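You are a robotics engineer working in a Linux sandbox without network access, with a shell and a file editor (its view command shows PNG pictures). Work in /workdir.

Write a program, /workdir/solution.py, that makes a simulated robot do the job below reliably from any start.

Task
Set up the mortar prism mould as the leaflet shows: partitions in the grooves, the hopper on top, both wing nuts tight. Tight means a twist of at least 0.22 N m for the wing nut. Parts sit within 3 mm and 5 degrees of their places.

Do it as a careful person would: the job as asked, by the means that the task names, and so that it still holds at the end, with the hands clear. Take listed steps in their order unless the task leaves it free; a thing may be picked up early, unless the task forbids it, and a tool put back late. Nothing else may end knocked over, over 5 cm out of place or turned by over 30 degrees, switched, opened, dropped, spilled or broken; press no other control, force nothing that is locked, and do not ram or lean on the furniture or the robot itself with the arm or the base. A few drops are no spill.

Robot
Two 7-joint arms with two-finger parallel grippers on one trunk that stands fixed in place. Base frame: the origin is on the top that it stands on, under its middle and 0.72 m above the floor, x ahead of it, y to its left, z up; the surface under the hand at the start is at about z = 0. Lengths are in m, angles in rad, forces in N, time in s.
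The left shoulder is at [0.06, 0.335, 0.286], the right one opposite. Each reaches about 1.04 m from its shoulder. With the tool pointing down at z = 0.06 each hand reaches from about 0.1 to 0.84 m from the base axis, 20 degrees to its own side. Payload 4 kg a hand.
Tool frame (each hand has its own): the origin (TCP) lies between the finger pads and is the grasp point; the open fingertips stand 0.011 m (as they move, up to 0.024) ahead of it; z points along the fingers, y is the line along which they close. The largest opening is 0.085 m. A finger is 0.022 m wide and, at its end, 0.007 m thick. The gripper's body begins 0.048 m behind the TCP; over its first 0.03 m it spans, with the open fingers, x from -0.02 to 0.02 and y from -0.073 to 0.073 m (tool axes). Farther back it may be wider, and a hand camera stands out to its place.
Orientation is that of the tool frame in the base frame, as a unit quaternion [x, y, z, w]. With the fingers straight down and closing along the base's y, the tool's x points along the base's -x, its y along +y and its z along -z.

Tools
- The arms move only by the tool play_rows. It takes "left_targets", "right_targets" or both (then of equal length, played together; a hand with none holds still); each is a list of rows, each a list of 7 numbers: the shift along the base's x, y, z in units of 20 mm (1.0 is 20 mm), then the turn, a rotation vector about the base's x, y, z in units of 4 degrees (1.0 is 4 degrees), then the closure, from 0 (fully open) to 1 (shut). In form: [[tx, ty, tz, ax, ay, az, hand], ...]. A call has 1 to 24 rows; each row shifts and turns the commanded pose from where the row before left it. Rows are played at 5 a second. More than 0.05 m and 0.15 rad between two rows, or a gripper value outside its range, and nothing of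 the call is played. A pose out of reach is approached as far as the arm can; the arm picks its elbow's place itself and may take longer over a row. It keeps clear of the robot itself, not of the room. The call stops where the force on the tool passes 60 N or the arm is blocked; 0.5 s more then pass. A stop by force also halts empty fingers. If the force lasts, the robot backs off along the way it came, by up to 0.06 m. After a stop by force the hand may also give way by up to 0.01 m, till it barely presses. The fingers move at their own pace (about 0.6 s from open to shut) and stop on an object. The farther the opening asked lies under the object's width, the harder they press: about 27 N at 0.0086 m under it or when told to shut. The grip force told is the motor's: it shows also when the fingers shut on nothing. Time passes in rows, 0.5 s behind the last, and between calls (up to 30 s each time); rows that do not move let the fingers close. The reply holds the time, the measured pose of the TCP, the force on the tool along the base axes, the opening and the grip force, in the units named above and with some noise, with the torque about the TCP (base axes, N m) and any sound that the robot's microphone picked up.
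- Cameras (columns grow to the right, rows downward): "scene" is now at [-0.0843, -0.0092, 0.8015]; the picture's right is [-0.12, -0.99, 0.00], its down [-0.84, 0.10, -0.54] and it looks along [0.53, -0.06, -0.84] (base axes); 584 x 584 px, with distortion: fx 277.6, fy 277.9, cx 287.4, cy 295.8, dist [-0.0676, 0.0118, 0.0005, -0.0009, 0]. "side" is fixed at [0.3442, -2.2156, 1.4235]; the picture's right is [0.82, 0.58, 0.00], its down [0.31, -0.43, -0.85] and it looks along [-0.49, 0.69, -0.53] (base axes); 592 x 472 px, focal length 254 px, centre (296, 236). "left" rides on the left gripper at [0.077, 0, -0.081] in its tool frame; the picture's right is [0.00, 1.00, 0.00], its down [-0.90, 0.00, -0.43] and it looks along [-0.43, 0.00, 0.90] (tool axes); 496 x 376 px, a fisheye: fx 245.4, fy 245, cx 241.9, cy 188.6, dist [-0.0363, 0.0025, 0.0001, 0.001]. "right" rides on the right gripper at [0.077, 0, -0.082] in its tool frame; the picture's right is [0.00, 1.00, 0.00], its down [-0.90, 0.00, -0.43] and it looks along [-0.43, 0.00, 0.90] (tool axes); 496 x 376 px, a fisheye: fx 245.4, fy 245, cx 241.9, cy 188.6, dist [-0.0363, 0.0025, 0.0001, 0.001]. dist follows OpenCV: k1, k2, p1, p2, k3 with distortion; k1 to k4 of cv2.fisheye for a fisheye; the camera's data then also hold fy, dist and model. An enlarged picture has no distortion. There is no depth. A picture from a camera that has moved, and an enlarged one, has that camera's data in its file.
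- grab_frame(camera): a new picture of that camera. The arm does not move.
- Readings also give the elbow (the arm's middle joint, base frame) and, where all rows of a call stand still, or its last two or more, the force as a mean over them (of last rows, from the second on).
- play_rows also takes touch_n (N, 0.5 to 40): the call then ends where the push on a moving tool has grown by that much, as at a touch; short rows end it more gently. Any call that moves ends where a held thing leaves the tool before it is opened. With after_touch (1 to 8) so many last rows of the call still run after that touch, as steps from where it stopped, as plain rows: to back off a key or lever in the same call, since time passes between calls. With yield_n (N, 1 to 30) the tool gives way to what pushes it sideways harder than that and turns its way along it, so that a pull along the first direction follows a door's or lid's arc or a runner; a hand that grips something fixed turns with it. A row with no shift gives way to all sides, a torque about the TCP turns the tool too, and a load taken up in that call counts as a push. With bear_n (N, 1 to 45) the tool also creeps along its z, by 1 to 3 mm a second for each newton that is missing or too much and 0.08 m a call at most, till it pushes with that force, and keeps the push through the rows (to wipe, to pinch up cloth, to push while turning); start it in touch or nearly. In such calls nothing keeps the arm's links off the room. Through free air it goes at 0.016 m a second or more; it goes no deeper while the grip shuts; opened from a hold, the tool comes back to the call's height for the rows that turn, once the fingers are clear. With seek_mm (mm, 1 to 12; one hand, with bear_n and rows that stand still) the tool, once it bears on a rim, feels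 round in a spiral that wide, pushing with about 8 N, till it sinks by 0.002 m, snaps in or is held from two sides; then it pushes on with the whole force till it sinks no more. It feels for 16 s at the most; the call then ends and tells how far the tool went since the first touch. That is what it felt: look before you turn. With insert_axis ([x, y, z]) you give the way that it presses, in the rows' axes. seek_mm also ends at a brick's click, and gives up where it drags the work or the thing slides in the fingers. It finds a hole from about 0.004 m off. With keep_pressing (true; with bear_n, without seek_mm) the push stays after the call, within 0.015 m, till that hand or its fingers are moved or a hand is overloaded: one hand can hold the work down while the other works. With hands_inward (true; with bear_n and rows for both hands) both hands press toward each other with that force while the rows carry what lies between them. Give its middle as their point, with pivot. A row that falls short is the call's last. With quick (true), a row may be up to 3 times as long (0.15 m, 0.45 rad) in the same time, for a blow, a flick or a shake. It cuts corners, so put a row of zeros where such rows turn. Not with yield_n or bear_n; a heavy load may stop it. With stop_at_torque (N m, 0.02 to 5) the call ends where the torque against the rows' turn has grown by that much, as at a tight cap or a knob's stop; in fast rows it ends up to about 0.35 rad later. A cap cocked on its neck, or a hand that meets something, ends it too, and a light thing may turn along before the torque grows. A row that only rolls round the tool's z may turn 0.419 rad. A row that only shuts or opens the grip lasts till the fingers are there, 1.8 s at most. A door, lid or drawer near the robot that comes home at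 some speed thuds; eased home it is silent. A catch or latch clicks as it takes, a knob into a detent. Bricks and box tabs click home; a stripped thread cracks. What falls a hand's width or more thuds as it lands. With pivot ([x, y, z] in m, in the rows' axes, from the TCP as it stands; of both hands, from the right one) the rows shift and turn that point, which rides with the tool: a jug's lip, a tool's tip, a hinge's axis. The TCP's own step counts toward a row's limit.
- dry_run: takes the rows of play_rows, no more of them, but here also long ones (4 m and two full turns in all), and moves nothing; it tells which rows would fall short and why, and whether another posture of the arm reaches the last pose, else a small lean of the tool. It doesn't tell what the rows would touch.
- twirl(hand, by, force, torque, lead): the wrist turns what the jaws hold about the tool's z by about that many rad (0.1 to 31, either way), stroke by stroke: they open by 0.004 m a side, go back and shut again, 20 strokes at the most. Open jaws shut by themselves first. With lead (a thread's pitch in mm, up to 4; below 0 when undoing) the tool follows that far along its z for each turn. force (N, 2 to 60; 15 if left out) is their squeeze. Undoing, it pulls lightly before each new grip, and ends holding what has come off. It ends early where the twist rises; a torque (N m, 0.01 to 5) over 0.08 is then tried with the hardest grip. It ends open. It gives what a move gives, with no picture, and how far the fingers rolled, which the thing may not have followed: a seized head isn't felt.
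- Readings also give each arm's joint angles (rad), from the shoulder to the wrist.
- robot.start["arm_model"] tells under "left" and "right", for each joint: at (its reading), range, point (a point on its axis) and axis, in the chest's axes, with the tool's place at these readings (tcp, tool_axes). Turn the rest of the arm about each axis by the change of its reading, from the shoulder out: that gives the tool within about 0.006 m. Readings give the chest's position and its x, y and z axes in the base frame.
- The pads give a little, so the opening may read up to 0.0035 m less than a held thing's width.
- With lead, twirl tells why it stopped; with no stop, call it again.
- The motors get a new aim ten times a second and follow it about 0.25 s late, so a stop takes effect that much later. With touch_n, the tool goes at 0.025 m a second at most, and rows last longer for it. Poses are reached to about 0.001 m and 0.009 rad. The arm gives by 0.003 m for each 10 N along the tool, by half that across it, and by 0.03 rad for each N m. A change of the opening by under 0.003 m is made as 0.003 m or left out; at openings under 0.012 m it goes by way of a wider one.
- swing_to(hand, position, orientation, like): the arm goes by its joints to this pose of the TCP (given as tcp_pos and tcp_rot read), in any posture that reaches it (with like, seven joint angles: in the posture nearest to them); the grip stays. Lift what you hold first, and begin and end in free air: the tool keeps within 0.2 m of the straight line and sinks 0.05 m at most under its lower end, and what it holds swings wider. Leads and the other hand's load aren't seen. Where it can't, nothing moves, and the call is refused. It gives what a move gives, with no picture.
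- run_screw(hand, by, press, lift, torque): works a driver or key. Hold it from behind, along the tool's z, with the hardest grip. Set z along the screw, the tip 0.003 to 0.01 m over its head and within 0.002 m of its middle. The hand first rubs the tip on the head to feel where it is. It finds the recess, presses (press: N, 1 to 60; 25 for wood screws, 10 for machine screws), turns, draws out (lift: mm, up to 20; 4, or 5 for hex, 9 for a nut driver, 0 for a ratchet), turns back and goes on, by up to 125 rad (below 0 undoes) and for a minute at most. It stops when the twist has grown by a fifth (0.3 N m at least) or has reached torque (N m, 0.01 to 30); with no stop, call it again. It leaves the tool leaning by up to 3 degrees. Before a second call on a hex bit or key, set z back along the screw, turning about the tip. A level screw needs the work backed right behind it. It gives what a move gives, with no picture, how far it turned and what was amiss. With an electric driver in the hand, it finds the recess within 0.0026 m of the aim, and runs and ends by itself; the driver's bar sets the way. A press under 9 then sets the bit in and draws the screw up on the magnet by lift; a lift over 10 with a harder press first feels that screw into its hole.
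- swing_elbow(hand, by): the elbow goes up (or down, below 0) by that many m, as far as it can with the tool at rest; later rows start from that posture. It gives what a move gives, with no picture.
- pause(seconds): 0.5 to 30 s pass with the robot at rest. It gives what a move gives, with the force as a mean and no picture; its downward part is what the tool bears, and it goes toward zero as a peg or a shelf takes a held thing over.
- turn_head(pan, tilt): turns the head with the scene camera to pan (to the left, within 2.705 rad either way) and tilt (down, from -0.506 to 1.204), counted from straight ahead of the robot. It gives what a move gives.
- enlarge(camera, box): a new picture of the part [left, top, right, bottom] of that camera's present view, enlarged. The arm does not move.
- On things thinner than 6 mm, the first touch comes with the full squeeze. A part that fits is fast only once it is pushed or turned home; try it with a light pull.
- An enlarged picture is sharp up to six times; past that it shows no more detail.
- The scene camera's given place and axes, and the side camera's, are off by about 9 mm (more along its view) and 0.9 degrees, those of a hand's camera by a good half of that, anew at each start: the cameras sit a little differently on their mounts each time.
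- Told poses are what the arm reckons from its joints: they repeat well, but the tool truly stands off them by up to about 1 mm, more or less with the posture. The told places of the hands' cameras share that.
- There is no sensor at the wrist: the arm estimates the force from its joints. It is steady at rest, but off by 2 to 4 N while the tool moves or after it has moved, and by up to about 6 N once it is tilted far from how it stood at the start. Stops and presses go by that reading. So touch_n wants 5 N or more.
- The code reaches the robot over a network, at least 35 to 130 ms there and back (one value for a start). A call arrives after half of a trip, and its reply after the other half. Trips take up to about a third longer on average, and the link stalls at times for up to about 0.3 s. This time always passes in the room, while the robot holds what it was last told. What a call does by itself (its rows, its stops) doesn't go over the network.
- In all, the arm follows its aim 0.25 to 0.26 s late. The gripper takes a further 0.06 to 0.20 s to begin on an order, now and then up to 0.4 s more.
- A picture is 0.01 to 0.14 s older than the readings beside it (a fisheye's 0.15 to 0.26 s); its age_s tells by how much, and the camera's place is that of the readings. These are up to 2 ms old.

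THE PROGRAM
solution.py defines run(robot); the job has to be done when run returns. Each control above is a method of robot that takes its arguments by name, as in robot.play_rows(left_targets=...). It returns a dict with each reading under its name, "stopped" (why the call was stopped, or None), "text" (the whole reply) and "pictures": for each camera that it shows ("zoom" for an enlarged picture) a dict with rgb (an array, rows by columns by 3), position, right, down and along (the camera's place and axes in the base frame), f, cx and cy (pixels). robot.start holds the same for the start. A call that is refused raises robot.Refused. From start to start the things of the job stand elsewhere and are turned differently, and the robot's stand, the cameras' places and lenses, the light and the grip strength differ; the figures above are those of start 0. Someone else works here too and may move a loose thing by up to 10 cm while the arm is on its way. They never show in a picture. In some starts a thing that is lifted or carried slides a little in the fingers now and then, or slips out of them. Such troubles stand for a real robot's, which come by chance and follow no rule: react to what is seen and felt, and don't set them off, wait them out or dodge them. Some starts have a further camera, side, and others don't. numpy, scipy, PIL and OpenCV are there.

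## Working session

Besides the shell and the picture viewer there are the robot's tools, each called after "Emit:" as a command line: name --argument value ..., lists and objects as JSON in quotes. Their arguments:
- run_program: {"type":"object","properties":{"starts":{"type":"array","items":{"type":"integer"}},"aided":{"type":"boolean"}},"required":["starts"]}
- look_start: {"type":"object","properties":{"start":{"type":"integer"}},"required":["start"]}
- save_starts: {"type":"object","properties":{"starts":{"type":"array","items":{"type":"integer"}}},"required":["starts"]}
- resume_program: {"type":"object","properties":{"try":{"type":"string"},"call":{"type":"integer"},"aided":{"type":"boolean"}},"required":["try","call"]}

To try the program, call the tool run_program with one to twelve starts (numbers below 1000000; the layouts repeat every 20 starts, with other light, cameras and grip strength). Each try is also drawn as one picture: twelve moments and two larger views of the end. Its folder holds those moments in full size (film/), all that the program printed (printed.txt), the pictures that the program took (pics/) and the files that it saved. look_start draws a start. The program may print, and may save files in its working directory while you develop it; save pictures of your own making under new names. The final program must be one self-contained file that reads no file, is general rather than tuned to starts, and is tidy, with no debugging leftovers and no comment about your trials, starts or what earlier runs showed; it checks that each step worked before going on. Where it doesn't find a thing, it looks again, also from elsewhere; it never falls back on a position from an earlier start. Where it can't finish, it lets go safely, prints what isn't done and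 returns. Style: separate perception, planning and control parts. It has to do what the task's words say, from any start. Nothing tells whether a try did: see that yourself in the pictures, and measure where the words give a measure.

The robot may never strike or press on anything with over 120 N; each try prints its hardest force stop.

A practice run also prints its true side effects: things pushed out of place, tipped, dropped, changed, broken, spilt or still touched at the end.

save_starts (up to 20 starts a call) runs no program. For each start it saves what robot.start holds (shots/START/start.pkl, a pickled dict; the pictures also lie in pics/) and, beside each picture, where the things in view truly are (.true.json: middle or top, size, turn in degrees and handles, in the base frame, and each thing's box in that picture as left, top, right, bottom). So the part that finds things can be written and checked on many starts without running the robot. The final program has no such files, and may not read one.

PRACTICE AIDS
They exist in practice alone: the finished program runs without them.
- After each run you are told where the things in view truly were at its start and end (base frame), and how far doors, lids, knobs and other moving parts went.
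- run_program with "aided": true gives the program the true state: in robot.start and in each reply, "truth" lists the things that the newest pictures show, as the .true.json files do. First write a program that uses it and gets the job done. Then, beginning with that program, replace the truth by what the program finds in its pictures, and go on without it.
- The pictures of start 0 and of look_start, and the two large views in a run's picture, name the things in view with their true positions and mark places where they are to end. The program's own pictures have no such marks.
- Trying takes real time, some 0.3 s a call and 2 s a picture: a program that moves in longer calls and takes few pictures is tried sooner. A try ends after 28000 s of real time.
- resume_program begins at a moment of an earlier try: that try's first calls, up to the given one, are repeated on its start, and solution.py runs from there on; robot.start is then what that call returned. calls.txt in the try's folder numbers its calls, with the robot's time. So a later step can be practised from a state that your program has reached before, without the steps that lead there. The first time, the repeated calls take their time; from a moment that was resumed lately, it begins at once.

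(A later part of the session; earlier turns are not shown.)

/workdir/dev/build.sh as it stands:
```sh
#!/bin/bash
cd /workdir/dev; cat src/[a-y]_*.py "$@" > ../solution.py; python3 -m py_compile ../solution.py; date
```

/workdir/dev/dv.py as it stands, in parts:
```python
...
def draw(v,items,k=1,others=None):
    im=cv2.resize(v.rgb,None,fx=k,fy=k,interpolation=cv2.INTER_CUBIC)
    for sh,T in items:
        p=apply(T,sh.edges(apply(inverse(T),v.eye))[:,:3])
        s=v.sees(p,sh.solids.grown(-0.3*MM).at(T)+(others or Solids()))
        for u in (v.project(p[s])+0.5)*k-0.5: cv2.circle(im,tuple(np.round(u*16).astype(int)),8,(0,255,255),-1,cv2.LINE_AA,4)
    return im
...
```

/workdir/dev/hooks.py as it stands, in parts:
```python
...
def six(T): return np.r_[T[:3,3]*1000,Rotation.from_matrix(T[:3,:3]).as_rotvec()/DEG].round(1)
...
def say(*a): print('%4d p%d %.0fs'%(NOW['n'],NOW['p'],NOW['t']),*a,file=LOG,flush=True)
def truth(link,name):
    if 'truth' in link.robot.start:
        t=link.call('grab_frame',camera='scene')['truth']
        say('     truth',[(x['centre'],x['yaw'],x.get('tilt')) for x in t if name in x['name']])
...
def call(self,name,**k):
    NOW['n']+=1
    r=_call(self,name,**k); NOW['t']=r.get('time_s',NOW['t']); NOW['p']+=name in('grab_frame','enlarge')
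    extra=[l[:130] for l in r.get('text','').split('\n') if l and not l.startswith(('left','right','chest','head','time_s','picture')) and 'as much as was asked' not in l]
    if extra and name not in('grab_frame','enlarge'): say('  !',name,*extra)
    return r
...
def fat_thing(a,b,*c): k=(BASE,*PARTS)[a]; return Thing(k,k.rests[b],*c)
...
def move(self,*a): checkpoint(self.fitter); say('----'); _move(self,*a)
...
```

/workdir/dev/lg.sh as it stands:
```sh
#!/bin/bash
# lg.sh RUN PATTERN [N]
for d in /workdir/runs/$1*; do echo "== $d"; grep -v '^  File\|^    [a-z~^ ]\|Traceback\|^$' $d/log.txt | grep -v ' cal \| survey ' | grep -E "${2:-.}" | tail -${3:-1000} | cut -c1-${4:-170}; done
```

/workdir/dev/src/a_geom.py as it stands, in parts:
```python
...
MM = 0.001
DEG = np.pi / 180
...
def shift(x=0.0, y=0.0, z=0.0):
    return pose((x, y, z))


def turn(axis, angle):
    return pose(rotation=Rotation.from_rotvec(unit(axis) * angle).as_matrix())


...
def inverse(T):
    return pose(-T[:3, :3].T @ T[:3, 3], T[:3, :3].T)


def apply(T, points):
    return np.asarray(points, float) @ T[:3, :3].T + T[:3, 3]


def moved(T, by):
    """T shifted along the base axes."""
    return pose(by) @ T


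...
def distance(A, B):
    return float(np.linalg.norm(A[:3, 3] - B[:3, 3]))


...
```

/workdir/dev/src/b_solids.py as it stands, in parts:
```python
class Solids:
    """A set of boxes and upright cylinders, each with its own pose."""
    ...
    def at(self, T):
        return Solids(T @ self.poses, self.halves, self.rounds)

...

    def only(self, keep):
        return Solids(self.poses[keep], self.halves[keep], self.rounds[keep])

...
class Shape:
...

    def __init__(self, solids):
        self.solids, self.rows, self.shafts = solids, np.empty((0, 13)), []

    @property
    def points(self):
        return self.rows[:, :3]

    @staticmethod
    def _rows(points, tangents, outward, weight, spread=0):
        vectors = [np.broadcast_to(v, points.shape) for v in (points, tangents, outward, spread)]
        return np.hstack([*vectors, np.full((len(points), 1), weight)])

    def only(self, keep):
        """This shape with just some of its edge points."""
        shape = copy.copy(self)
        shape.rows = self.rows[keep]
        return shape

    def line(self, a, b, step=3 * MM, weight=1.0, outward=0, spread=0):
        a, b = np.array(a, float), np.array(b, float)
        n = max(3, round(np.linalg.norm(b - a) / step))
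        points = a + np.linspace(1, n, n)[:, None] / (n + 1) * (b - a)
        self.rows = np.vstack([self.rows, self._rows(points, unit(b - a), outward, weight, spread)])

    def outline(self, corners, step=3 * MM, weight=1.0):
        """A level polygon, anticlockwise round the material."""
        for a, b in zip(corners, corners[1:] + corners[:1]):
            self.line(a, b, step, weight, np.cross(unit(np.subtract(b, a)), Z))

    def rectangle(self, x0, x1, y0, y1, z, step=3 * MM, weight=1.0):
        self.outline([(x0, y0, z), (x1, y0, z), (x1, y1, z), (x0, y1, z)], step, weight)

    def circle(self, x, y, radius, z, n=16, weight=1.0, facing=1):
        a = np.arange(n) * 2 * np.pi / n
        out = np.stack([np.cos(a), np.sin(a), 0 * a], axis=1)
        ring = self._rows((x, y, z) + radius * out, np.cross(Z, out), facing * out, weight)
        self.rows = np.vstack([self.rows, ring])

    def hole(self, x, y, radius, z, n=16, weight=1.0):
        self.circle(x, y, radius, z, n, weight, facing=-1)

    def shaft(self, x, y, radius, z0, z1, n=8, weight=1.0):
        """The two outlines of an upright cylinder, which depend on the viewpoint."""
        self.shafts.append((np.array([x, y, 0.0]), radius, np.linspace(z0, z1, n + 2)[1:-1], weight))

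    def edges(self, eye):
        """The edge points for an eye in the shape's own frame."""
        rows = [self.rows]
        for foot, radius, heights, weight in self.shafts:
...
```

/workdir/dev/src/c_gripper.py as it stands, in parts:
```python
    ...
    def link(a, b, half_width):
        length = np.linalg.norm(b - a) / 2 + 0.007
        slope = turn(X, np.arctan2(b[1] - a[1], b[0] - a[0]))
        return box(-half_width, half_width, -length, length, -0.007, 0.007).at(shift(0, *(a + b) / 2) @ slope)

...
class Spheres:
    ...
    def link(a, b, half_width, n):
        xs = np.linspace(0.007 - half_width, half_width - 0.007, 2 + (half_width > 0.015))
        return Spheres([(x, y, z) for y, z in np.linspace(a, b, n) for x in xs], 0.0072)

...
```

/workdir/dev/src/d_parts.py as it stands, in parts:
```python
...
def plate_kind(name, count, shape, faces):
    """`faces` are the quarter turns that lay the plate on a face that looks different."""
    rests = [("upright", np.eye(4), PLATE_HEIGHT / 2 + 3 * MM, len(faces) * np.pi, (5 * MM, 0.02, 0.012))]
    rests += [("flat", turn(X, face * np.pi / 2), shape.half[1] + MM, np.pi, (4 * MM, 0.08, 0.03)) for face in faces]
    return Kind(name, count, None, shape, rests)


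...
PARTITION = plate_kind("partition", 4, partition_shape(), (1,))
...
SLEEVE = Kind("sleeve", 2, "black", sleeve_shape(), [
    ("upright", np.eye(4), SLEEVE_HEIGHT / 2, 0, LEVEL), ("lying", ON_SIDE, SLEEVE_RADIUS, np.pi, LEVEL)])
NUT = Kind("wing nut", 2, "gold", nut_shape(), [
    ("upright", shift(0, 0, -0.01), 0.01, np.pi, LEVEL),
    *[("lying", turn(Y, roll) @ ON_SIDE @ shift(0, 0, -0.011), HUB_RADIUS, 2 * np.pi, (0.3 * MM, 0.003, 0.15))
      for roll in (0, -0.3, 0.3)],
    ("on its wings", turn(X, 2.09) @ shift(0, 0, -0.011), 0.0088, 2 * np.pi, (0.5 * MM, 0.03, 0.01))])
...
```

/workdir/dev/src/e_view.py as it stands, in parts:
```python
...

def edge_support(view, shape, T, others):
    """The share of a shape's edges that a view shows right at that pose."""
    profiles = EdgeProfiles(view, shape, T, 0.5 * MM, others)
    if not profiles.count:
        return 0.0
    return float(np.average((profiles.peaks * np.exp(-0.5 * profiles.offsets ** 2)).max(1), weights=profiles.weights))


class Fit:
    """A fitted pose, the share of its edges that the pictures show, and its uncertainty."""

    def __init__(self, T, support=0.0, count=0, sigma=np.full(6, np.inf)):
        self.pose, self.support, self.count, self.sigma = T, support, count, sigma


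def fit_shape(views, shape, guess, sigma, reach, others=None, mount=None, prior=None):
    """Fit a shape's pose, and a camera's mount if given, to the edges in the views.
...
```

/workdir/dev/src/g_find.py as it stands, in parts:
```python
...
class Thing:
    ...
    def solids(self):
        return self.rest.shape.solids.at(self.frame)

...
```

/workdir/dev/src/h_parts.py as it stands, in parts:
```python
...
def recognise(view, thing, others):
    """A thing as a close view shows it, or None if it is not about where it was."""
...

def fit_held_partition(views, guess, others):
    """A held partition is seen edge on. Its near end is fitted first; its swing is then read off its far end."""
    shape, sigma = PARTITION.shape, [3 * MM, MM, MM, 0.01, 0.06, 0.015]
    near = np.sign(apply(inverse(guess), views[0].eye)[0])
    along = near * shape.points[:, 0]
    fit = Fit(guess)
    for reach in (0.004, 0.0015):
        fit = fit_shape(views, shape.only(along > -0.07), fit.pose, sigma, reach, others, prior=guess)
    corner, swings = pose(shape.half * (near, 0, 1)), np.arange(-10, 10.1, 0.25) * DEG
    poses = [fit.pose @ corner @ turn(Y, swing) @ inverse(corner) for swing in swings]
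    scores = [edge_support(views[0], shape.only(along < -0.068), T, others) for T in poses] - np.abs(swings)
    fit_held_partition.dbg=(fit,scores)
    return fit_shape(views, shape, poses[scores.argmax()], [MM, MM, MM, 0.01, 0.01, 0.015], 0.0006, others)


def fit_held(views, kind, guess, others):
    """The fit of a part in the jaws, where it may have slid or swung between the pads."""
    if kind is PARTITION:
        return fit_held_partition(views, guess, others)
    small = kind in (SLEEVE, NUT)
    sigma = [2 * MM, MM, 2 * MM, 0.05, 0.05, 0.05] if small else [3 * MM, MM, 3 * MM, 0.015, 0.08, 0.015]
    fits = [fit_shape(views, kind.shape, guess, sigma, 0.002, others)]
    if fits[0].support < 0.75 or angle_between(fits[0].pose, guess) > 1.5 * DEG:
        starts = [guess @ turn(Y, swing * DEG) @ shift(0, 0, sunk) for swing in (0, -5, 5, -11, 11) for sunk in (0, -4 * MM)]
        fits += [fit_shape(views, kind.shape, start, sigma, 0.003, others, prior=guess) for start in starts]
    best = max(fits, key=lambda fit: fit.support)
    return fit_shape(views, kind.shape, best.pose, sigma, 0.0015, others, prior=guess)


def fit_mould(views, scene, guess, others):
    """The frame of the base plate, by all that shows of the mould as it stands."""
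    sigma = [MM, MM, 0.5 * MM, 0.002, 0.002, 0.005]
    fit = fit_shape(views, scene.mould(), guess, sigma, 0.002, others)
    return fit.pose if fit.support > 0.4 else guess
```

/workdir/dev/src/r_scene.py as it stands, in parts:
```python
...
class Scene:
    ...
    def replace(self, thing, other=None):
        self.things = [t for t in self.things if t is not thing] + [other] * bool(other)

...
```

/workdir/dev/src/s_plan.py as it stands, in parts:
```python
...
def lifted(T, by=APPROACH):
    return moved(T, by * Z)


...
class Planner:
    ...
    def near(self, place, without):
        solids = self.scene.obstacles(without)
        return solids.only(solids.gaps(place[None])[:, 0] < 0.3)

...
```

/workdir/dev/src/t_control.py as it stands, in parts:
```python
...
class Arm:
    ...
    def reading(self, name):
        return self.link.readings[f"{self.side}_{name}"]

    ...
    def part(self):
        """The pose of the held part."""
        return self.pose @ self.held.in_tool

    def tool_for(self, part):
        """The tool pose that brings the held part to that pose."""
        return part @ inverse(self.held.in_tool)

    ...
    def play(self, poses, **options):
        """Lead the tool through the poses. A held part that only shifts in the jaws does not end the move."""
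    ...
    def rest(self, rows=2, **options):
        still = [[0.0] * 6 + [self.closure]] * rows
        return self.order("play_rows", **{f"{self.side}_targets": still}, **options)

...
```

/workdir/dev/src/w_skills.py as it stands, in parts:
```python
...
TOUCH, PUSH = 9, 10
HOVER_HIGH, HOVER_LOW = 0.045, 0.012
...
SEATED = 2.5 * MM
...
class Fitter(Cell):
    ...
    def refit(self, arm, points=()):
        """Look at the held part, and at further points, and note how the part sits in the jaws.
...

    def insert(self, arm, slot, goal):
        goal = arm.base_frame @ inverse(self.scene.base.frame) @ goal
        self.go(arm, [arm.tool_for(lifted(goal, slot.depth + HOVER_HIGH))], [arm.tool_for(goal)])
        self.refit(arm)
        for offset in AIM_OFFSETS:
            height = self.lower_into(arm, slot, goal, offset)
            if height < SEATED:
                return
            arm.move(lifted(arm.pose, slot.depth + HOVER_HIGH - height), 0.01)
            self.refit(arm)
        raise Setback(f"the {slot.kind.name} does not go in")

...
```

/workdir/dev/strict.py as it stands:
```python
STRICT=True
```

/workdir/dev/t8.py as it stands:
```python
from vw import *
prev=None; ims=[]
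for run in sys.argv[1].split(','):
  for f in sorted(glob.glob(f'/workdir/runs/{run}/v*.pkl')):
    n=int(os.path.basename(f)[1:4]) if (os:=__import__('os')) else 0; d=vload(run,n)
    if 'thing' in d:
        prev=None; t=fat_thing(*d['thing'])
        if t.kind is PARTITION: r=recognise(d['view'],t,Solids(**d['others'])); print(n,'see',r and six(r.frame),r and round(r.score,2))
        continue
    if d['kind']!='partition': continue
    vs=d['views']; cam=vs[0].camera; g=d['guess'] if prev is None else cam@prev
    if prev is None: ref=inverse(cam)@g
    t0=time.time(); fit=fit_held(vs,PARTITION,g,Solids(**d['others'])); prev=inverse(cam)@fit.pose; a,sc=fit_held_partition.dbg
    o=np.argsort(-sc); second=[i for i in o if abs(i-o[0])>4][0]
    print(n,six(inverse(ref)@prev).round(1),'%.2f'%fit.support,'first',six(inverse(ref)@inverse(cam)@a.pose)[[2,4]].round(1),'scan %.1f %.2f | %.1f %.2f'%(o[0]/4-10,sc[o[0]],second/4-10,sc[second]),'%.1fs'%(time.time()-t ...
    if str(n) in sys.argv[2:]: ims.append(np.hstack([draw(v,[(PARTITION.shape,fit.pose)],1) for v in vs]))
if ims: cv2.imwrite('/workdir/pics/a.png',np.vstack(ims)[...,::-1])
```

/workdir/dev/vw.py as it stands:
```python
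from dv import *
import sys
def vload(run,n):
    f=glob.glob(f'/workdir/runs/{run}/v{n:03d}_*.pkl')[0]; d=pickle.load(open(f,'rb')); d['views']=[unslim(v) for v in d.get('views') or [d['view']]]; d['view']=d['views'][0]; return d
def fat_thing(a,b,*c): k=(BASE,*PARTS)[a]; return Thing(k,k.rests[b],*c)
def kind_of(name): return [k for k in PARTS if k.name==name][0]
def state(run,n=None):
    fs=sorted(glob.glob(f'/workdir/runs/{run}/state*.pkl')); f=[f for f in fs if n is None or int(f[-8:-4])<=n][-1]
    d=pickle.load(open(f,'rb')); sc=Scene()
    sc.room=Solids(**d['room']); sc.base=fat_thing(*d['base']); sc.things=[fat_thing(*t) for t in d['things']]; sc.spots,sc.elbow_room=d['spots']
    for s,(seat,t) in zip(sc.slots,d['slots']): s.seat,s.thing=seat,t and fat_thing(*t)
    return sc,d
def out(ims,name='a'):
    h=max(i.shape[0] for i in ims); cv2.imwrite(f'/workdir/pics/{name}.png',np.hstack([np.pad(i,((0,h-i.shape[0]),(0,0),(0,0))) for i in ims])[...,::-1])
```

```bash
cd /workdir/dev; python3 - <<'E'
import re
def sub(f,a,b):
    s=open(f).read(); assert s.count(a)==1,(f,a,s.count(a)); open(f,'w').write(s.replace(a,b))
def cut(f,a,b,new):
    s=open(f).read(); i=s.index(a); j=s.index(b,i); open(f,'w').write(s[:i]+new+s[j:])
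open('ed.py','w').write('''def sub(f,a,b):
    f='/workdir/dev/'+(f if '.' in f else __import__('glob').glob('/workdir/dev/src/'+f+'_*')[0][13:])
    s=open(f).read(); assert s.count(a)==1,(f,a,s.count(a)); open(f,'w').write(s.replace(a,b))
def cut(f,a,b,new):
    f='/workdir/dev/'+(f if '.' in f else __import__('glob').glob('/workdir/dev/src/'+f+'_*')[0][13:])
    s=open(f).read(); i=s.index(a); j=s.index(b,i) if b else len(s); open(f,'w').write(s[:i]+new+s[j:])
''')
from ed import *
sub('d','(5 * MM, 0.02, 0.012))]','(5 * MM, 0.02, 0.002))]')
cut('h','def fit_held_partition','def fit_mould','''def fit_held(views, kind, guess, others):
    """The fit of a part in the jaws, where it may have slid or swung between the pads.

    A partition is seen edge on, which tells little of its swing; it is taken to be as it was grasped.
    """
    swing = 0.002 if kind is PARTITION else 0.08
    sigma = [2 * MM, MM, 3 * MM, 0.05, 0.05, 0.05] if kind in (SLEEVE, NUT) else [3 * MM, MM, 4 * MM, 0.012, swing, 0.012]
    starts = [moved(guess, -sunk * MM * Z) for sunk in (0, 4, 8, 12)]
    fits = [fit_shape(views, kind.shape, start, sigma, 0.002, others, prior=guess) for start in starts]
    if max(fit.support for fit in fits) < 0.75 and kind is not PARTITION:
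        starts = [start @ turn(Y, angle * DEG) for angle in (-5, 5, -11, 11) for start in starts[:2]]
        fits += [fit_shape(views, kind.shape, start, sigma, 0.003, others, prior=guess) for start in starts]
    best = max(fits, key=lambda fit: fit.support - 4 * distance(fit.pose, guess))
    return fit_shape(views, kind.shape, best.pose, sigma, 0.0015, others, prior=guess)


''')
cut('e','def edge_support','class Fit','')
cut('b','    def only(self, keep):\n        """This shape','    def line','')
open('t8.py','w').write('''from vw import *
import os
prev=None; ims=[]
for run in sys.argv[1].split(','):
  for f in sorted(glob.glob(f'/workdir/runs/{run}/v*.pkl')):
    n=int(os.path.basename(f)[1:4]); d=vload(run,n)
    if 'thing' in d:
        prev=None; t=fat_thing(*d['thing']); k=0
        if t.kind is PARTITION: r=recognise(d['view'],t,Solids(**d['others'])); print(n,'see',r and six(r.frame),r and round(r.score,2)); seen=r
        continue
    k+=1
    if d['kind']!='partition' or k>2: continue
    vs=d['views']; cam=vs[0].camera; g=d['guess'] if prev is None else cam@prev
    if prev is None: ref=inverse(cam)@g
    t0=time.time(); fit=fit_held(vs,PARTITION,g,Solids(**d['others'])); prev=inverse(cam)@fit.pose
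    print(n,six(inverse(ref)@prev).round(1),'%.2f'%fit.support,'%.1fs'%(time.time()-t0))
    if str(n) in sys.argv[2:]: ims.append(np.hstack([draw(v,[(PARTITION.shape,fit.pose)],1) for v in vs]))
if ims: cv2.imwrite('/workdir/pics/a.png',np.vstack(ims)[...,::-1])
''')
E
export OMP_NUM_THREADS=1; python3 t8.py 035_start8,035_start5
```

```text
27 see [336.28 292.67  24.85   0.18   0.     0.55] 0.82
29 [ 2.3 -0.8  0.3  0.6  0.  -0.3] 0.89 0.1s
31 [ 2.3 -0.7  2.2  1.1  0.  -0.1] 0.84 0.1s
53 see [379.85 373.82  19.13   1.14  -0.28 -27.86] 0.89
54 see [380.09 372.85  20.03  -0.44   0.05 -28.25] 0.9
56 [ 2.4 -0.7  0.5  1.   0.  -0.3] 0.60 0.1s
58 [ 2.6 -0.8  1.   1.   0.1 -0.2] 0.68 0.1s
68 see [336.98 229.11  25.01   0.15   0.     0.05] 0.82
70 [ 2.3 -0.4  1.6  1.   0.  -0.1] 0.90 0.1s
72 [ 2.4 -0.5  1.6  0.8  0.  -0.1] 0.82 0.1s
27 see [455.04 199.28  25.86   1.34  -0.05  -4.57] 0.84
29 [ 1.1  0.6  1.4  0.1  0.  -0.3] 0.91 0.1s
31 [ 1.   0.4  1.5  0.1  0.  -0.2] 0.97 0.1s
33 see [426.05 353.23  21.91   0.21  -0.14 -72.06] 0.82
```

```bash
cd /workdir/dev; python3 - <<'E'
from ed import *
cut('w','    @staticmethod\n    def aim','    def insert','''    @staticmethod
    def feel_for_grooves(arm, entry):
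        """Circle with a partition while sinking it a little, so that an end that has caught drops into its groove."""
        angles = np.arange(20) * np.pi / 4
        steps = np.c_[1.6 * np.sin(angles), 2.4 * np.cos(angles), -np.linspace(2.5, 7, len(angles))] * MM
        steps = [(0, 0, -2 * MM), *steps, (0, 0, -8 * MM)]
        arm.play([arm.tool_for(moved(entry, entry[:3, :3] @ step * (1, 1, entry[2, 2]))) for step in steps])

    def lower_into(self, arm, slot, goal, offset):
        """Aim by pictures of both the part and the mould, and lower the part. Returns how far it stays too high."""
        kind = slot.kind
        arm.move(arm.tool_for(lifted(goal, slot.depth + HOVER_LOW)))
        views = self.refit(arm, [apply(lifted(goal, by), kind.shape.points) for by in (0, -0.05 * (kind is NUT))])
        frame = fit_mould(views, self.scene, arm.base_frame, kind.shape.solids.at(arm.part))
        goal = frame @ inverse(arm.base_frame) @ goal @ shift(*offset)
        arm.move(arm.tool_for(lifted(goal, slot.depth + 0.003)))
        say('   aim',six(inverse(lifted(goal, slot.depth + 0.003))@arm.part))
        if kind is PARTITION:
            self.feel_for_grooves(arm, lifted(goal, slot.depth))
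            say('   felt',six(inverse(lifted(goal, slot.depth))@arm.part),arm.force,arm.reading('moment')); truth(self.link,'partition',arm.part)

        def press_down():
            arm.move(lifted(arm.pose, goal[2, 3] - arm.part[2, 3] - 0.004), 0.004, touch_n=7)
            return arm.part[2, 3] - goal[2, 3]

        height = press_down()
        if height > SEATED and kind is not PARTITION:
            arm.rest(2, bear_n=PUSH, seek_mm=3)
            height = press_down()
        elif SEATED < height < 0.012:
            height = press_down()
        return height

''')
sub('w','entry[:3, :3] @ step * (1, 1, entry[2, 2]))','entry[:3, :3] @ step)')
cut('hooks.py','def truth','_call=','''def truth(link,name,near=None):
    if 'truth' in link.robot.start:
        t=[x for x in link.call('grab_frame',camera='scene')['truth'] if name in x['name']]
        if near is not None: t=sorted(t,key=lambda x:np.linalg.norm(x['centre']-near[:3,3]))[:1]
        say('     truth',[(x['centre'],x['yaw'],x.get('tilt')) for x in t],'' if near is None else near[:3,3])
''')
E
./build.sh hooks.py strict.py
```

```text
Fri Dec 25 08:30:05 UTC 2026
```

Emit:
run_program --starts '[8,2,12,4]' --aided true

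```text
start 8: the program ran to its end; ended at 217 s after 145 calls; force stops 0; side effects: none; picture: runs/036_start8/film.png
truly, at the start (base frame, m): partition plate middle [0.381, 0.374, 0.02], turned 152.0 degrees; partition plate middle [0.337, 0.293, 0.025], turned 1.0 degrees; partition plate middle [0.338, 0.23, 0.025], turned 0.0 degrees; partition plate middle [0.338, 0.186, 0.025], turned 0.0 degrees; grooved end plate middle [0.338, 0.142, 0.025], turned -90.0 degrees; grooved end plate middle [0.338, 0.098, 0.025], turned -90.0 degrees; filling hopper middle [0.38, -0.373, 0.014], turned 5.0 degrees; clamp sleeve middle [0.448, -0.081, 0.013], turned -98.0 degrees; clamp sleeve middle [0.49, 0.18, 0.013], turned -31.0 degrees; wing nut middle [0.503, 0.003, 0.009], turned 148.0 degrees; wing nut middle [0.46, -0.234, 0.009], turned -20.0 degrees; leaflet middle [0.647, -0.042, 0.133], turned -90.0 degrees; steel roller middle [0.451, -0.555, 0.021], turned -90.0 degrees
truly, at the end (base frame, m): partition plate middle [0.381, 0.374, 0.02], turned 152.0 degrees; partition plate middle [0.258, -0.092, 0.032], turned -90.0 degrees; partition plate middle [0.338, 0.23, 0.025], turned 0.0 degrees; partition plate middle [0.338, 0.186, 0.025], turned 0.0 degrees; grooved end plate middle [0.332, -0.005, 0.032], turned 90.0 degrees; grooved end plate middle [0.333, -0.179, 0.032], turned -89.0 degrees; filling hopper middle [0.38, -0.373, 0.014], turned 5.0 degrees; clamp sleeve middle [0.448, -0.081, 0.013], turned -98.0 degrees; clamp sleeve middle [0.49, 0.18, 0.013], turned -31.0 degrees; wing nut middle [0.503, 0.003, 0.009], turned 148.0 degrees; wing nut middle [0.46, -0.234, 0.009], turned -20.0 degrees; steel roller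 middle [0.295, -0.555, 0.021], turned -90.0 degrees; steel roller middle [0.295, -0.617, 0.021], turned -90.0 degrees; steel roller middle [0.451, -0.555, 0.021], turned -90.0 degrees; steel roller middle [0.451, -0.617, 0.021], turned -90.0 degrees; steel roller middle [0.295, -0.679, 0.021], turned -90.0 degrees

start 2: the program ran to its end; ended at 1013 s after 678 calls; force stops 0; side effects: none; picture: runs/036_start2/film.png
truly, at the start (base frame, m): partition plate middle [0.39, 0.392, 0.02], turned 168.0 degrees; partition plate middle [0.518, 0.228, 0.02], turned -91.0 degrees; partition plate middle [0.338, 0.23, 0.025], turned 0.0 degrees; partition plate middle [0.338, 0.186, 0.025], turned 0.0 degrees; grooved end plate middle [0.338, 0.142, 0.025], turned -90.0 degrees; grooved end plate middle [0.338, 0.098, 0.025], turned -90.0 degrees; filling hopper middle [0.352, -0.32, 0.014], turned -3.0 degrees; clamp sleeve middle [0.446, -0.208, 0.013], turned 89.0 degrees; clamp sleeve middle [0.45, -0.09, 0.013], turned 137.0 degrees; wing nut middle [0.462, 0.064, 0.009], turned -98.0 degrees; wing nut middle [0.452, -0.025, 0.009], turned -73.0 degrees; leaflet middle [0.644, -0.101, 0.133], turned -89.0 degrees
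truly, at the end (base frame, m): partition plate middle [0.409, -0.094, 0.032], turned 90.0 degrees; partition plate middle [0.358, -0.093, 0.032], turned -90.0 degrees; partition plate middle [0.258, -0.093, 0.032], turned -90.0 degrees; partition plate middle [0.308, -0.093, 0.032], turned -90.0 degrees; grooved end plate middle [0.334, -0.005, 0.032], turned 90.0 degrees; grooved end plate middle [0.333, -0.179, 0.032], turned -90.0 degrees; filling hopper middle [0.334, -0.092, 0.066], turned 90.0 degrees; clamp sleeve middle [0.334, 0.036, 0.071], turned 120.0 degrees; clamp sleeve middle [0.334, -0.22, 0.071], turned 136.0 degrees; wing nut middle [0.462, 0.064, 0.009], turned -98.0 degrees; wing nut middle [0.49, -0.371, 0.009], turned 13.0 degrees; steel roller middle [0.451, -0.555, 0.021], turned -90.0 degrees; steel roller middle [0.451, -0.617, 0.021], turned -90.0 degrees; steel roller middle [0.295, -0.555, 0.021], turned -90.0 degrees; brake roller middle [0.451, -0.679, 0.021], turned -90.0 degrees; steel roller middle [0.295, -0.617, 0.021], turned -90.0 degrees

start 12: the program ran to its end; ended at 428 s after 306 calls; force stops 0; side effects: pm nut1 is still touched; picture: runs/036_start12/film.png
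truly, at the start (base frame, m): partition plate middle [0.338, 0.418, 0.025], turned 0.0 degrees; partition plate middle [0.332, 0.495, 0.02], turned -163.0 degrees; partition plate middle [0.446, 0.358, 0.02], turned -87.0 degrees; partition plate middle [0.338, 0.286, 0.025], turned 0.0 degrees; grooved end plate middle [0.338, 0.242, 0.025], turned -90.0 degrees; grooved end plate middle [0.338, 0.198, 0.025], turned -90.0 degrees; filling hopper middle [0.308, -0.31, 0.014], turned 2.0 degrees; clamp sleeve middle [0.488, 0.353, 0.013], turned 130.0 degrees; clamp sleeve middle [0.47, -0.034, 0.013], turned 93.0 degrees; wing nut middle [0.491, -0.247, 0.009], turned 81.0 degrees; wing nut middle [0.5, 0.132, 0.009], turned 141.0 degrees; leaflet middle [0.647, 0.058, 0.133], turned -90.0 degrees
truly, at the end (base frame, m): partition plate middle [0.259, 0.008, 0.032], turned -90.0 degrees; partition plate middle [0.409, 0.007, 0.032], turned 90.0 degrees; partition plate middle [0.359, 0.008, 0.032], turned -90.0 degrees; partition plate middle [0.308, 0.008, 0.032], turned -90.0 degrees; grooved end plate middle [0.334, -0.079, 0.032], turned -90.0 degrees; grooved end plate middle [0.334, 0.095, 0.032], turned 90.0 degrees; filling hopper middle [0.334, 0.008, 0.066], turned 90.0 degrees; clamp sleeve middle [0.334, 0.136, 0.071], turned 102.0 degrees; clamp sleeve middle [0.334, -0.12, 0.071], turned 93.0 degrees; wing nut middle [0.491, -0.247, 0.009], turned 81.0 degrees; wing nut middle [0.499, 0.131, 0.074], turned 141.0 degrees; leaflet middle [0.647, 0.058, 0.133], turned -90.0 degrees; steel roller middle [0.295, -0.455, 0.021], turned -90.0 degrees; steel roller middle [0.295, -0.517, 0.021], turned -90.0 degrees; steel roller middle [0.451, -0.455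, 0.021], turned -90.0 degrees; steel roller middle [0.451, -0.517, 0.021], turned -90.0 degrees

start 4: the program ran to its end; ended at 179 s after 118 calls; force stops 0; side effects: pm wall1 is still touched; picture: runs/036_start4/film.png
truly, at the start (base frame, m): partition plate middle [0.354, 0.401, 0.02], turned -30.0 degrees; partition plate middle [0.337, 0.308, 0.025], turned 11.0 degrees; partition plate middle [0.49, 0.143, 0.02], turned -68.0 degrees; partition plate middle [0.338, 0.186, 0.025], turned 0.0 degrees; grooved end plate middle [0.338, 0.142, 0.025], turned -90.0 degrees; grooved end plate middle [0.338, 0.098, 0.025], turned -90.0 degrees; filling hopper middle [0.319, -0.387, 0.014], turned 16.0 degrees; clamp sleeve middle [0.505, -0.231, 0.013], turned -78.0 degrees; clamp sleeve middle [0.452, -0.077, 0.013], turned 144.0 degrees; wing nut middle [0.459, 0.002, 0.009], turned -42.0 degrees; wing nut middle [0.447, -0.146, 0.009], turned 93.0 degrees; leaflet middle [0.647, -0.042, 0.133], turned -90.0 degrees
truly, at the end (base frame, m): partition plate middle [0.354, 0.401, 0.02], turned -30.0 degrees; partition plate middle [0.337, 0.308, 0.025], turned 11.0 degrees; partition plate middle [0.49, 0.143, 0.02], turned -68.0 degrees; partition plate middle [0.338, 0.186, 0.025], turned 0.0 degrees; grooved end plate middle [0.333, -0.005, 0.032], turned 90.0 degrees; grooved end plate middle [0.334, -0.179, 0.032], turned -90.0 degrees; filling hopper middle [0.319, -0.387, 0.014], turned 16.0 degrees; clamp sleeve middle [0.505, -0.231, 0.013], turned -78.0 degrees; clamp sleeve middle [0.452, -0.077, 0.013], turned 144.0 degrees; wing nut middle [0.459, 0.002, 0.009], turned -42.0 degrees; wing nut middle [0.447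, -0.146, 0.009], turned 93.0 degrees; steel roller middle [0.295, -0.555, 0.021], turned -90.0 degrees; steel roller middle [0.295, -0.617, 0.021], turned -90.0 degrees; steel roller middle [0.451, -0.555, 0.021], turned -90.0 degrees; steel roller middle [0.451, -0.617, 0.021], turned -90.0 degrees; steel roller middle [0.295, -0.679, 0.021], turned -90.0 degrees
```

```bash
cd /workdir/dev; ./lg.sh 036_start2 . 400 150 | grep -v 'mould\|----\| aim \|grasp w' | sed -n '14,140p'; for s in 8 12 4; do ./lg.sh 036_start$s 'felt|truth|lowered|misfit|SETB|Error' 40 150; done
```

```text
 114 p27 171s  see partition upright (0.3365 0.2294 0.0240) 0 s0.80 was [-0.1  0.1  0.6 -1.  -0.  -0.2]
 114 p27 171s PLAN left slot pitch0 roll0 bite20 open26 c1.2
 125 p29 186s   held [ 1.1 -0.7  1.2  0.1  0.  -0. ] 0.76 250
 129 p31 188s   held [-0.2  0.2  0.5  0.6  0.   0.1] 0.85 179
 131 p31 194s    felt [ 0.2  0.1 -6.7  0.2 -0.2 -0.2] [-0.7  0.3 -4.3] [-0.09, -0.08, -0.08]
 132 p32 194s      truth [([0.258, -0.092, 0.065], -90.0, 1)] [ 0.2577 -0.0921  0.066 ]
 133 p32 197s   lowered 0.1 [-0.2  0.9  0.8  0.  -0.1 -0.1] [-0.8  0.3 -2.4]
 137 p33 200s   misfit partition [-0.0647 -0.5215 -0.5319] 0.3
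 141 p34 206s  see partition upright (0.3367 0.1859 0.0248) 0 s0.76 was [ 0.1  0.9  0.6  1.1  0.  -0.2]
 141 p34 206s PLAN left slot pitch0 roll-0 bite20 open26 c1.4
 152 p36 221s   held [ 1.4 -0.6  0.2  0.6  0.   0.2] 0.83 167
 156 p38 224s   held [-0.4 -0.2 -0.5 -0.4  0.   0. ] 0.78 249
 158 p38 230s    felt [ 0.6 -0.4 -6.5  0.3  0.1  0.3] [ 0.7  0.2 -4.9] [0.03, 0.0, -0.01]
 159 p39 230s      truth [([0.308, -0.093, 0.066], -90.0, 0)] [ 0.3068 -0.0927  0.0658]
 160 p39 233s   lowered -0.4 [ 0.5 -0.2 -0.1  0.2 -0.   0.5] [-1.4 -1.2 -4.7]
 164 p40 236s   misfit partition [-0.5467 -0.1276 -0.4959] 0.2
 168 p41 242s  see partition upright (0.5154 0.2282 0.0201) -91 s0.87 was [-1.6 -1.6  3.8 -0.1  0.1 -0.4]
 168 p41 242s PLAN left slot pitch0 roll3 bite20 open26 c1.8
 179 p43 256s   held [-0.3 -0.8 -0.5  0.5  0.   0.1] 0.74 257
 183 p45 258s   held [ 0.2  0.3  0.   0.6  0.  -0.1] 0.85 190
 185 p45 265s    felt [ 0.3 -0.5 -7.  -0.1 -0.3  0.2] [ 3.   0.2 -4.4] [0.08, 0.26, -0.07]
 186 p46 265s      truth [([0.358, -0.093, 0.065], -90.0, 1)] [ 0.357  -0.0927  0.065 ]
 187 p46 268s   lowered 0.1 [ 0.5  0.   0.1 -0.3  0.   0.4] [-1.6  0.1 -5.4]
 191 p47 271s   misfit partition [-1.9269 -0.5192 -0.2355] 0.9
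 195 p48 276s  see partition upright (0.3883 0.3915 0.0193) -11 s0.79 was [-0.5 -0.3  2.3  0.4 -0.   0.2]
 195 p48 276s PLAN left slot pitch0 roll-19 bite20 open32 c2.4
 206 p50 291s   held [ 1.2 -0.9  0.8  0.1  0.   0.3] 0.8 249
 210 p52 293s   held [ 0.3 -0.1  0.2 -0.1  0.   0.1] 0.76 249
 212 p52 299s    felt [ 0.  -0.5 -8.  -0.3 -0.1  0.1] [-1.5  0.5 -4.8] [-0.3, 0.14, 0.15]
 213 p53 299s      truth [([0.409, -0.093, 0.064], 90.0, 2)] [ 0.4075 -0.0931  0.0642]
 215 p53 303s   lowered 1.1 [ 1.5  0.3  1.3 -0.3  0.1 -0.2] [-1.  -0.6 -4.6]
 219 p54 306s   misfit partition [-1.072  -0.0313  0.4101] 0.4
 225 p55 314s  see hopper upright (0.3519 -0.3194 0.0004) -3 s0.99 was [-0.4  0.4  0.9  0.4  0.1 -0.2]
 225 p55 314s PLAN right slot pitch0 roll-0 bite18 open72 c1.0
 235 p56 329s   held [ 0.2 -0.3 -9.6  0.  -0.3  0. ] 0.95 400
 238 p57 331s   held [-0.5 -0.1 -4.  -0.1 -0.   0.1] 0.96 407
 240 p57 336s   lowered -1.5 [ 0.1 -1.2  0.2 -0.2 -0.3  0.1] [ 0.1  0.  -3.9]
 244 p58 339s   misfit hopper [-0.2575 -0.0628 -0.5737] 0.4
 248 p59 346s  see sleeve upright (0.4506 -0.0903 0.0130) 0 s0.95 was [-0.6  0.5 -0.1  0.1  0.   0. ]
 248 p59 346s PLAN right slot pitch0 roll-0 bite16 open38 c1.1
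 258 p60 359s   held [-0.2  0.3 -0.7 -0.5  0.3 -0. ] 0.94 82
 261 p61 361s   held [-0.2  0.5 -0.3 -0.1 -0.1  0. ] 0.96 87
 264 p61 368s   ! play_rows the right tool went since the first touch: [-0.0005, 0.0, -0.0345] stopped in row 2 (right hand): it sank and bears again,
 265 p61 369s   lowered -0.4 [ 0.   0.9 -0.3 -0.2 -0.3  0.3] [ 1.2 -1.1  2.5]
 269 p62 372s   misfit sleeve [-0.6658  0.345  -0.0459] 0.1
 273 p63 376s  see sleeve upright (0.4464 -0.2079 0.0130) -0 s0.97 was [ 0.2 -0.2 -0.1  0.1 -0.  -0. ]
 273 p63 376s PLAN right slot pitch0 roll-0 bite10 open38 c2.5
 283 p64 389s   held [-0.3  0.3 -0.6  0.7 -0.1 -0. ] 0.92 96
 286 p65 391s   held [-0.2 -0.1 -0.2 -0.   0.  -0. ] 0.9 101
 288 p65 395s   lowered -0.7 [ 0.7  0.5 -0.3 -0.   0.2  0.3] [-0.1  0.  -0.1]
 292 p66 398s   misfit sleeve [ 0.4559  0.1908 -0.163 ] 0.1
 296 p67 406s  see wing nut lying (0.4537 -0.0249 0.0089) -72 s0.89 was [ 0.3  0.5 -0.2  0.  -3.   1.9]
 296 p67 406s PLAN right -> wing nut lying (0.4960 -0.3750 0.0089) 18 s1.00 pitch0 roll8 bite4 open29 c3.0
 306 p68 422s   held [-1.1 -0.5 -0.4  1.8  4.3 -1.8] 0.89 121
 314 p69 434s  see wing nut lying (0.4936 -0.3740 0.0087) 16 s0.83 was [-2.   1.7 -0.2 -0.  -2.7 -2.2]
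 318 p70 441s  see wing nut lying (0.4934 -0.3739 0.0089) 17 s0.93 was [-0.2  0.2  0.2  0.  -1.6  1. ]
 318 p70 441s PLAN right -> wing nut lying (0.4960 -0.3750 0.0089) 17 s1.00 pitch0 roll0 bite6 open29 c1.3
 328 p71 455s   held [ 0.1 -0.5 -0.   0.5  0.7 -0.5] 0.9 87
 336 p72 466s  see wing nut lying (0.4993 -0.3737 0.0088) 17 s0.83 was [ 3.6  0.3 -0.1  0.   3.  -0. ]
 340 p73 474s  see wing nut lying (0.4986 -0.3736 0.0089) 15 s0.84 was [-0.6  0.2  0.1 -0.  -5.4 -1.8]
 345 p74 484s  see wing nut lying (0.4992 -0.3742 0.0089) 15 s0.96 was [ 0.4 -0.7  0.   0.   6.5  0.6]
 345 p74 484s PLAN right -> wing nut lying (0.4960 -0.3750 0.0089) 15 s1.00 pitch10 roll0 bite4 open29 c2.9
 355 p75 498s   held [ 0.9 -0.3  0.4  0.3  1.1  1.1] 0.94 114
 363 p76 509s  see wing nut lying (0.4932 -0.3746 0.0088) 13 s0.84 was [-2.6  1.2 -0.1 -0.1 -2.9 -2.7]
 367 p77 517s  see wing nut lying (0.4928 -0.3749 0.0089) 14 s0.92 was [-0.4 -0.3  0.2  0.  -1.5  1.1]
 367 p77 517s PLAN right -> wing nut lying (0.4960 -0.3750 0.0089) 14 s1.00 pitch0 roll0 bite6 open29 c1.3
 377 p78 531s   held [-0.5 -0.5 -0.3 -0.4  0.8 -0.8] 0.91 117
 385 p79 542s  see wing nut lying (0.4991 -0.3742 0.0088) 12 s0.84 was [ 3.2  0.  -0.1  0.1  3.1 -2.3]
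 389 p80 550s  see wing nut lying (0.4987 -0.3740 0.0089) 10 s0.85 was [-0.4  0.3  0.1 -0.  -5.2 -2. ]
 394 p81 560s  see wing nut lying (0.4991 -0.3748 0.0089) 10 s0.95 was [ 0.3 -0.9  0.   0.   6.5  0.8]
 394 p81 560s PLAN right -> wing nut lying (0.4960 -0.3750 0.0089) 10 s1.00 pitch10 roll0 bite4 open29 c2.9
 404 p82 574s   held [ 0.6 -0.2 -0.1  0.7  0.1  1.1] 0.96 74
 412 p83 586s  see wing nut lying (0.4929 -0.3757 0.0087) 8 s0.86 was [-3.2 -0.1 -0.2 -0.  -2.7 -2. ]
 416 p84 594s  see wing nut lying (0.4922 -0.3756 0.0089) 9 s0.91 was [-0.7  0.1  0.3  0.  -1.3  1. ]
 416 p84 594s PLAN right -> wing nut lying (0.4960 -0.3750 0.0089) 9 s1.00 pitch0 roll0 bite6 open29 c1.3
 426 p85 609s   held [-0.8 -0.5 -0.3 -0.7  0.5 -0.2] 0.91 116
 434 p86 621s  see wing nut lying (0.4998 -0.3743 0.0088) 10 s0.83 was [ 3.8  0.  -0.1 -0.   3.1  0.8]
 438 p87 628s  see wing nut lying (0.4994 -0.3742 0.0089) 8 s0.84 was [-0.4  0.2  0.1 -0.  -5.1 -2. ]
 443 p88 639s  see wing nut lying (0.4996 -0.3746 0.0090) 9 s0.95 was [ 0.1 -0.4  0.1  0.   6.2  0.7]
 443 p88 639s PLAN right -> wing nut lying (0.4960 -0.3750 0.0089) 9 s1.00 pitch10 roll0 bite4 open29 c2.9
 453 p89 653s   held [ 0.8 -0.2 -0.1  1.   0.2  1. ] 0.96 88
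 461 p90 664s  see wing nut lying (0.4932 -0.3753 0.0087) 7 s0.88 was [-2.8  0.2 -0.2 -0.  -2.8 -1.8]
 465 p91 672s  see wing nut lying (0.4930 -0.3752 0.0089) 8 s0.91 was [-0.2  0.1  0.2  0.  -1.4  1.1]
 465 p91 672s PLAN right -> wing nut lying (0.4960 -0.3750 0.0089) 8 s1.00 pitch0 roll0 bite6 open29 c1.3
 475 p92 694s   held [-0.8 -0.1  0.1 -0.1  0.9 -0.6] 0.95 126
 483 p93 705s  see wing nut lying (0.4993 -0.3738 0.0088) 7 s0.83 was [ 3.4  0.8 -0.1  0.1  3.  -1.6]
 487 p94 713s  see wing nut lying (0.4987 -0.3737 0.0089) 5 s0.84 was [-0.6  0.1  0.1 -0.  -4.9 -2. ]
 487 p94 713s PLAN right -> wing nut lying (0.4960 -0.3750 0.0089) 5 s1.00 pitch0 roll-8 bite4 open29 c2.3
 497 p95 728s   held [-0.7 -0.5  0.8 -2.   0.1  0.9] 0.84 84
 505 p96 739s  see wing nut lying (0.4994 -0.3750 0.0088) 6 s0.84 was [ 3.4 -0.3 -0.1 -0.   3.1  1.6]
 509 p97 747s  see wing nut lying (0.4990 -0.3745 0.0089) 4 s0.82 was [-0.4  0.5  0.1 -0.  -5.4 -2.1]
 509 p97 747s PLAN right -> wing nut lying (0.4960 -0.3750 0.0089) 4 s1.00 pitch0 roll-8 bite4 open29 c2.3
 519 p98 761s   held [-0.5 -0.5  0.8 -2.1 -0.7  0.2] 0.86 85
 527 p99 773s  see wing nut lying (0.4992 -0.3747 0.0088) 6 s0.82 was [ 3.2  0.  -0.1 -0.   3.1  2.1]
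 531 p100 781s  see wing nut lying (0.4991 -0.3744 0.0089) 4 s0.87 was [-0.1  0.3  0.1 -0.  -5.2 -2. ]
 531 p100 781s PLAN right -> wing nut lying (0.4960 -0.3750 0.0089) 4 s1.00 pitch0 roll-8 bite4 open29 c2.3
 541 p101 795s   held [-0.4 -0.4 -0.3 -1.8 -2.   2.5] 0.82 117
 549 p102 806s  see wing nut lying (0.4990 -0.3760 0.0088) 7 s0.82 was [ 2.9 -1.2 -0.1 -0.1  3.   3.1]
 553 p103 814s  see wing nut lying (0.4984 -0.3757 0.0089) 5 s0.86 was [-0.6  0.4  0.1 -0.  -5.1 -2. ]
 553 p103 814s PLAN right -> wing nut lying (0.4960 -0.3750 0.0089) 5 s1.00 pitch0 roll-8 bite4 open29 c2.3
 563 p104 828s   held [ 0.7 -1.  -0.1 -1.5 -2.   1.7] 0.8 113
 571 p105 839s  see wing nut lying (0.4986 -0.3760 0.0088) 8 s0.84 was [ 2.5 -1.2 -0.1 -0.   2.9  2.9]
 575 p106 846s  see wing nut lying (0.4981 -0.3759 0.0089) 6 s0.86 was [-0.5  0.1  0.1 -0.  -5.  -1.9]
 575 p106 846s PLAN right -> wing nut lying (0.4960 -0.3750 0.0089) 6 s1.00 pitch0 roll-8 bite4 open29 c2.3
 585 p107 861s   held [ 0.2 -0.6 -0.5 -1.9 -1.3  1.9] 0.84 119
 593 p108 872s  see wing nut lying (0.4989 -0.3774 0.0088) 10 s0.84 was [ 2.6 -2.7 -0.1 -0.1  3.   3.5]
 597 p109 880s  see wing nut lying (0.4987 -0.3772 0.0089) 8 s0.87 was [-0.2  0.2  0.1 -0.  -5.3 -1.8]
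 601 p110 886s  see wing nut lying (0.4984 -0.3773 0.0089) 8 s0.86 was [-0.3 -0.   0.   0.  -1.4  0.2]
 601 p110 886s PLAN right -> wing nut lying (0.4960 -0.3750 0.0089) 8 s1.00 pitch0 roll-8 bite4 open29 c2.3
 611 p111 900s   held [-1.  -0.4  0.8 -3.3 -1.5 -1. ] 0.87 83
 619 p112 911s  see wing nut lying (0.4992 -0.3735 0.0088) 10 s0.87 was [ 3.4  1.1 -0.1 -0.   2.8  1.7]
 623 p113 919s  see wing nut lying (0.4986 -0.3737 0.0089) 8 s0.85 was [-0.6 -0.1  0.1 -0.  -5.1 -1.8]
 623 p113 919s PLAN right -> wing nut lying (0.4960 -0.3750 0.0089) 8 s1.00 pitch0 roll-8 bite4 open29 c2.3
 633 p114 933s   held [-0.1 -0.6 -0.3 -1.8 -1.7  1.3] 0.84 121
 641 p115 944s  see wing nut lying (0.4992 -0.3747 0.0088) 12 s0.85 was [ 3.2 -0.1 -0.1 -0.1  2.9  3.8]
 645 p116 952s  see wing nut lying (0.4988 -0.3743 0.0089) 10 s0.86 was [-0.3  0.4  0.1 -0.  -5.  -1.6]
 650 p117 963s  see wing nut lying (0.4992 -0.3751 0.0089) 11 s0.95 was [ 0.3 -0.9  0.   0.   6.4  0.6]
 650 p117 963s PLAN right -> wing nut lying (0.4960 -0.3750 0.0089) 11 s1.00 pitch10 roll0 bite4 open29 c2.9
 660 p118 978s   held [ 0.2 -0.3 -0.3 -0.1  0.4  1.1] 0.96 88
 668 p119 989s  see wing nut lying (0.4933 -0.3756 0.0087) 9 s0.85 was [-2.8 -0.1 -0.2 -0.  -2.9 -1.9]
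 672 p120 997s  see wing nut lying (0.4932 -0.3755 0.0089) 10 s0.91 was [-0.1  0.2  0.2  0.  -1.3  1.1]
 672 p120 997s PLAN right -> wing nut lying (0.4960 -0.3750 0.0089) 10 s1.00 pitch0 roll0 bite6 open29 c1.3
 678 p120 1013s   ! play_rows stopped in row 5 (right hand): the held thing left the tool; the commanded pose is now the measured one
 678 p120 1013s SETBACK Lost('the wing nut slipped out of the jaws')
    Job(robot).run()
<run_path>.Lost: the wing nut slipped out of the jaws
== /workdir/runs/036_start8
  76 p21 120s   lowered 0.2 [ 0.7  0.5  0.6  0.3  0.1 -0. ] [ 0.6 -0.7 -6.6]
  80 p22 123s   misfit end plate [-0.2958  0.3961 -0.4505] 0.3
 103 p25 157s   lowered -0.1 [ 0.1 -0.1  0.1 -0.1 -0.1  0.5] [ 0.2  1.9 -3.3]
 107 p26 161s   misfit end plate [ 0.4717 -0.2302 -0.4051] 0.3
 129 p31 195s    felt [ 0.2 -0.4 -7.1 -0.2 -0.2  0.1] [ 0.5  1.4 -3.2] [0.0, 0.02, 0.04]
 130 p32 195s      truth [([0.258, -0.093, 0.065], -90.0, 1)] [ 0.2571 -0.0929  0.0649]
 131 p32 198s   lowered 0.7 [-0.5  0.2  0.7 -0.3 -0.2  0.4] [ 0.3  1.7 -3.3]
 135 p33 201s   misfit partition [-0.6299 -0.1557 -0.0209] 0.4
 145 p34 217s SETBACK Lost('the partition slipped out of the jaws')
== /workdir/runs/036_start12
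  75 p21 114s   lowered 0.4 [-0.2  0.6  0.3  0.1 -0.  -0. ] [ 0.5  0.1 -3.8]
  79 p22 117s   misfit end plate [-0.3698  0.2402 -0.0268] 0.1
 102 p25 157s   lowered -0.2 [-1.4  0.   0.7  0.1 -0.2 -0. ] [-0.1  0.1 -6.2]
 106 p26 160s   misfit end plate [-0.6673 -0.0349 -0.5012] 0.2
 129 p31 193s    felt [ 0.2  0.4 -6.5  0.2  0.  -0. ] [ 0.7 -0.1 -3.3] [0.19, -0.03, 0.06]
 130 p32 193s      truth [([0.259, 0.008, 0.065], -90.0, 0)] [0.2588 0.007  0.0661]
 131 p32 196s   lowered 0.3 [0.2 1.3 0.9 0.3 0.2 0. ] [ 1.1 -0.5 -5.2]
 135 p33 199s   misfit partition [-0.0342 -0.0058 -0.0672] 0.2
 156 p38 229s    felt [-0.4 -0.9 -8.   0.2 -0.1 -0.2] [-0.3 -1.3 -4.7] [0.36, -0.21, 0.14]
 157 p39 229s      truth [([0.308, 0.008, 0.064], -90.0, 0)] [0.3081 0.0074 0.0646]
 158 p39 232s   lowered 0.8 [-0.4  0.5  1.4  0.1  0.1 -0.1] [ 1.3 -0.8 -4. ]
 162 p40 235s   misfit partition [-0.4946  0.1683  1.4753] 0.5
 183 p45 263s    felt [-0.  -0.3 -7.   0.   0.2 -0.1] [-0.9 -0.8 -4.4] [0.32, -0.2, 0.06]
 184 p46 263s      truth [([0.359, 0.008, 0.064], -90.0, 0)] [0.3589 0.0073 0.0648]
 185 p46 266s   lowered 1.2 [ 0.6  2.1  1.  -0.3  0.1 -0.1] [ 0.4 -0.7 -3.4]
 189 p47 269s   misfit partition [-0.6031 -0.8404  0.7663] 0.9
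 210 p52 299s    felt [ 1.  -0.5 -6.3  0.  -0.1  0.2] [-3.3 -0.1 -3.9] [0.11, -0.03, 0.19]
 211 p53 299s      truth [([0.409, 0.007, 0.065], 90.0, 0)] [0.4094 0.0061 0.0655]
 212 p53 302s   lowered 0.8 [ 0.8  2.   0.6 -0.2  0.1 -0.1] [-1.1 -1.5 -4.6]
 216 p54 305s   misfit partition [-1.2996 -0.3461 -0.1931] 1.0
 237 p57 336s   lowered -0.5 [ 0.2 -1.6  0.6  0.1  0.1  0.2] [ 0.1 -0.5  0.2]
 241 p58 339s   misfit hopper [-0.8115  0.2428 -1.1327] 0.4
 264 p61 372s   lowered -0.2 [ 0.1  0.6 -0.5 -0.   0.1 -0.3] [-1.   0.   1.2]
 268 p62 376s   misfit sleeve [-1.183   0.2053  0.1438] 0.1
 289 p65 404s   lowered -0.4 [ 0.4  0.  -0.3 -0.2  0.2  0.2] [-1.6 -0.6  1. ]
 293 p66 407s   misfit sleeve [-0.5874  0.4155 -0.0074] 0.1
 306 p67 428s SETBACK Setback('the left arm finds no clear way')
== /workdir/runs/036_start4
  76 p21 119s   lowered 0.7 [ 0.1 -0.6  0.5  0.3  0.3  0.6] [-2.6 -1.3 -5.7]
  80 p22 122s   misfit end plate [-0.0842  0.2268 -0.2737] 0.4
 103 p25 157s   lowered -0.3 [ 1.1 -0.2 -0.2  0.2  0.2  0.1] [ 0.6  0.3 -5.6]
 107 p26 160s   misfit end plate [ 0.507  -0.1116 -0.8907] 0.3
 118 p27 179s SETBACK Setback('the partition does not come free')
```

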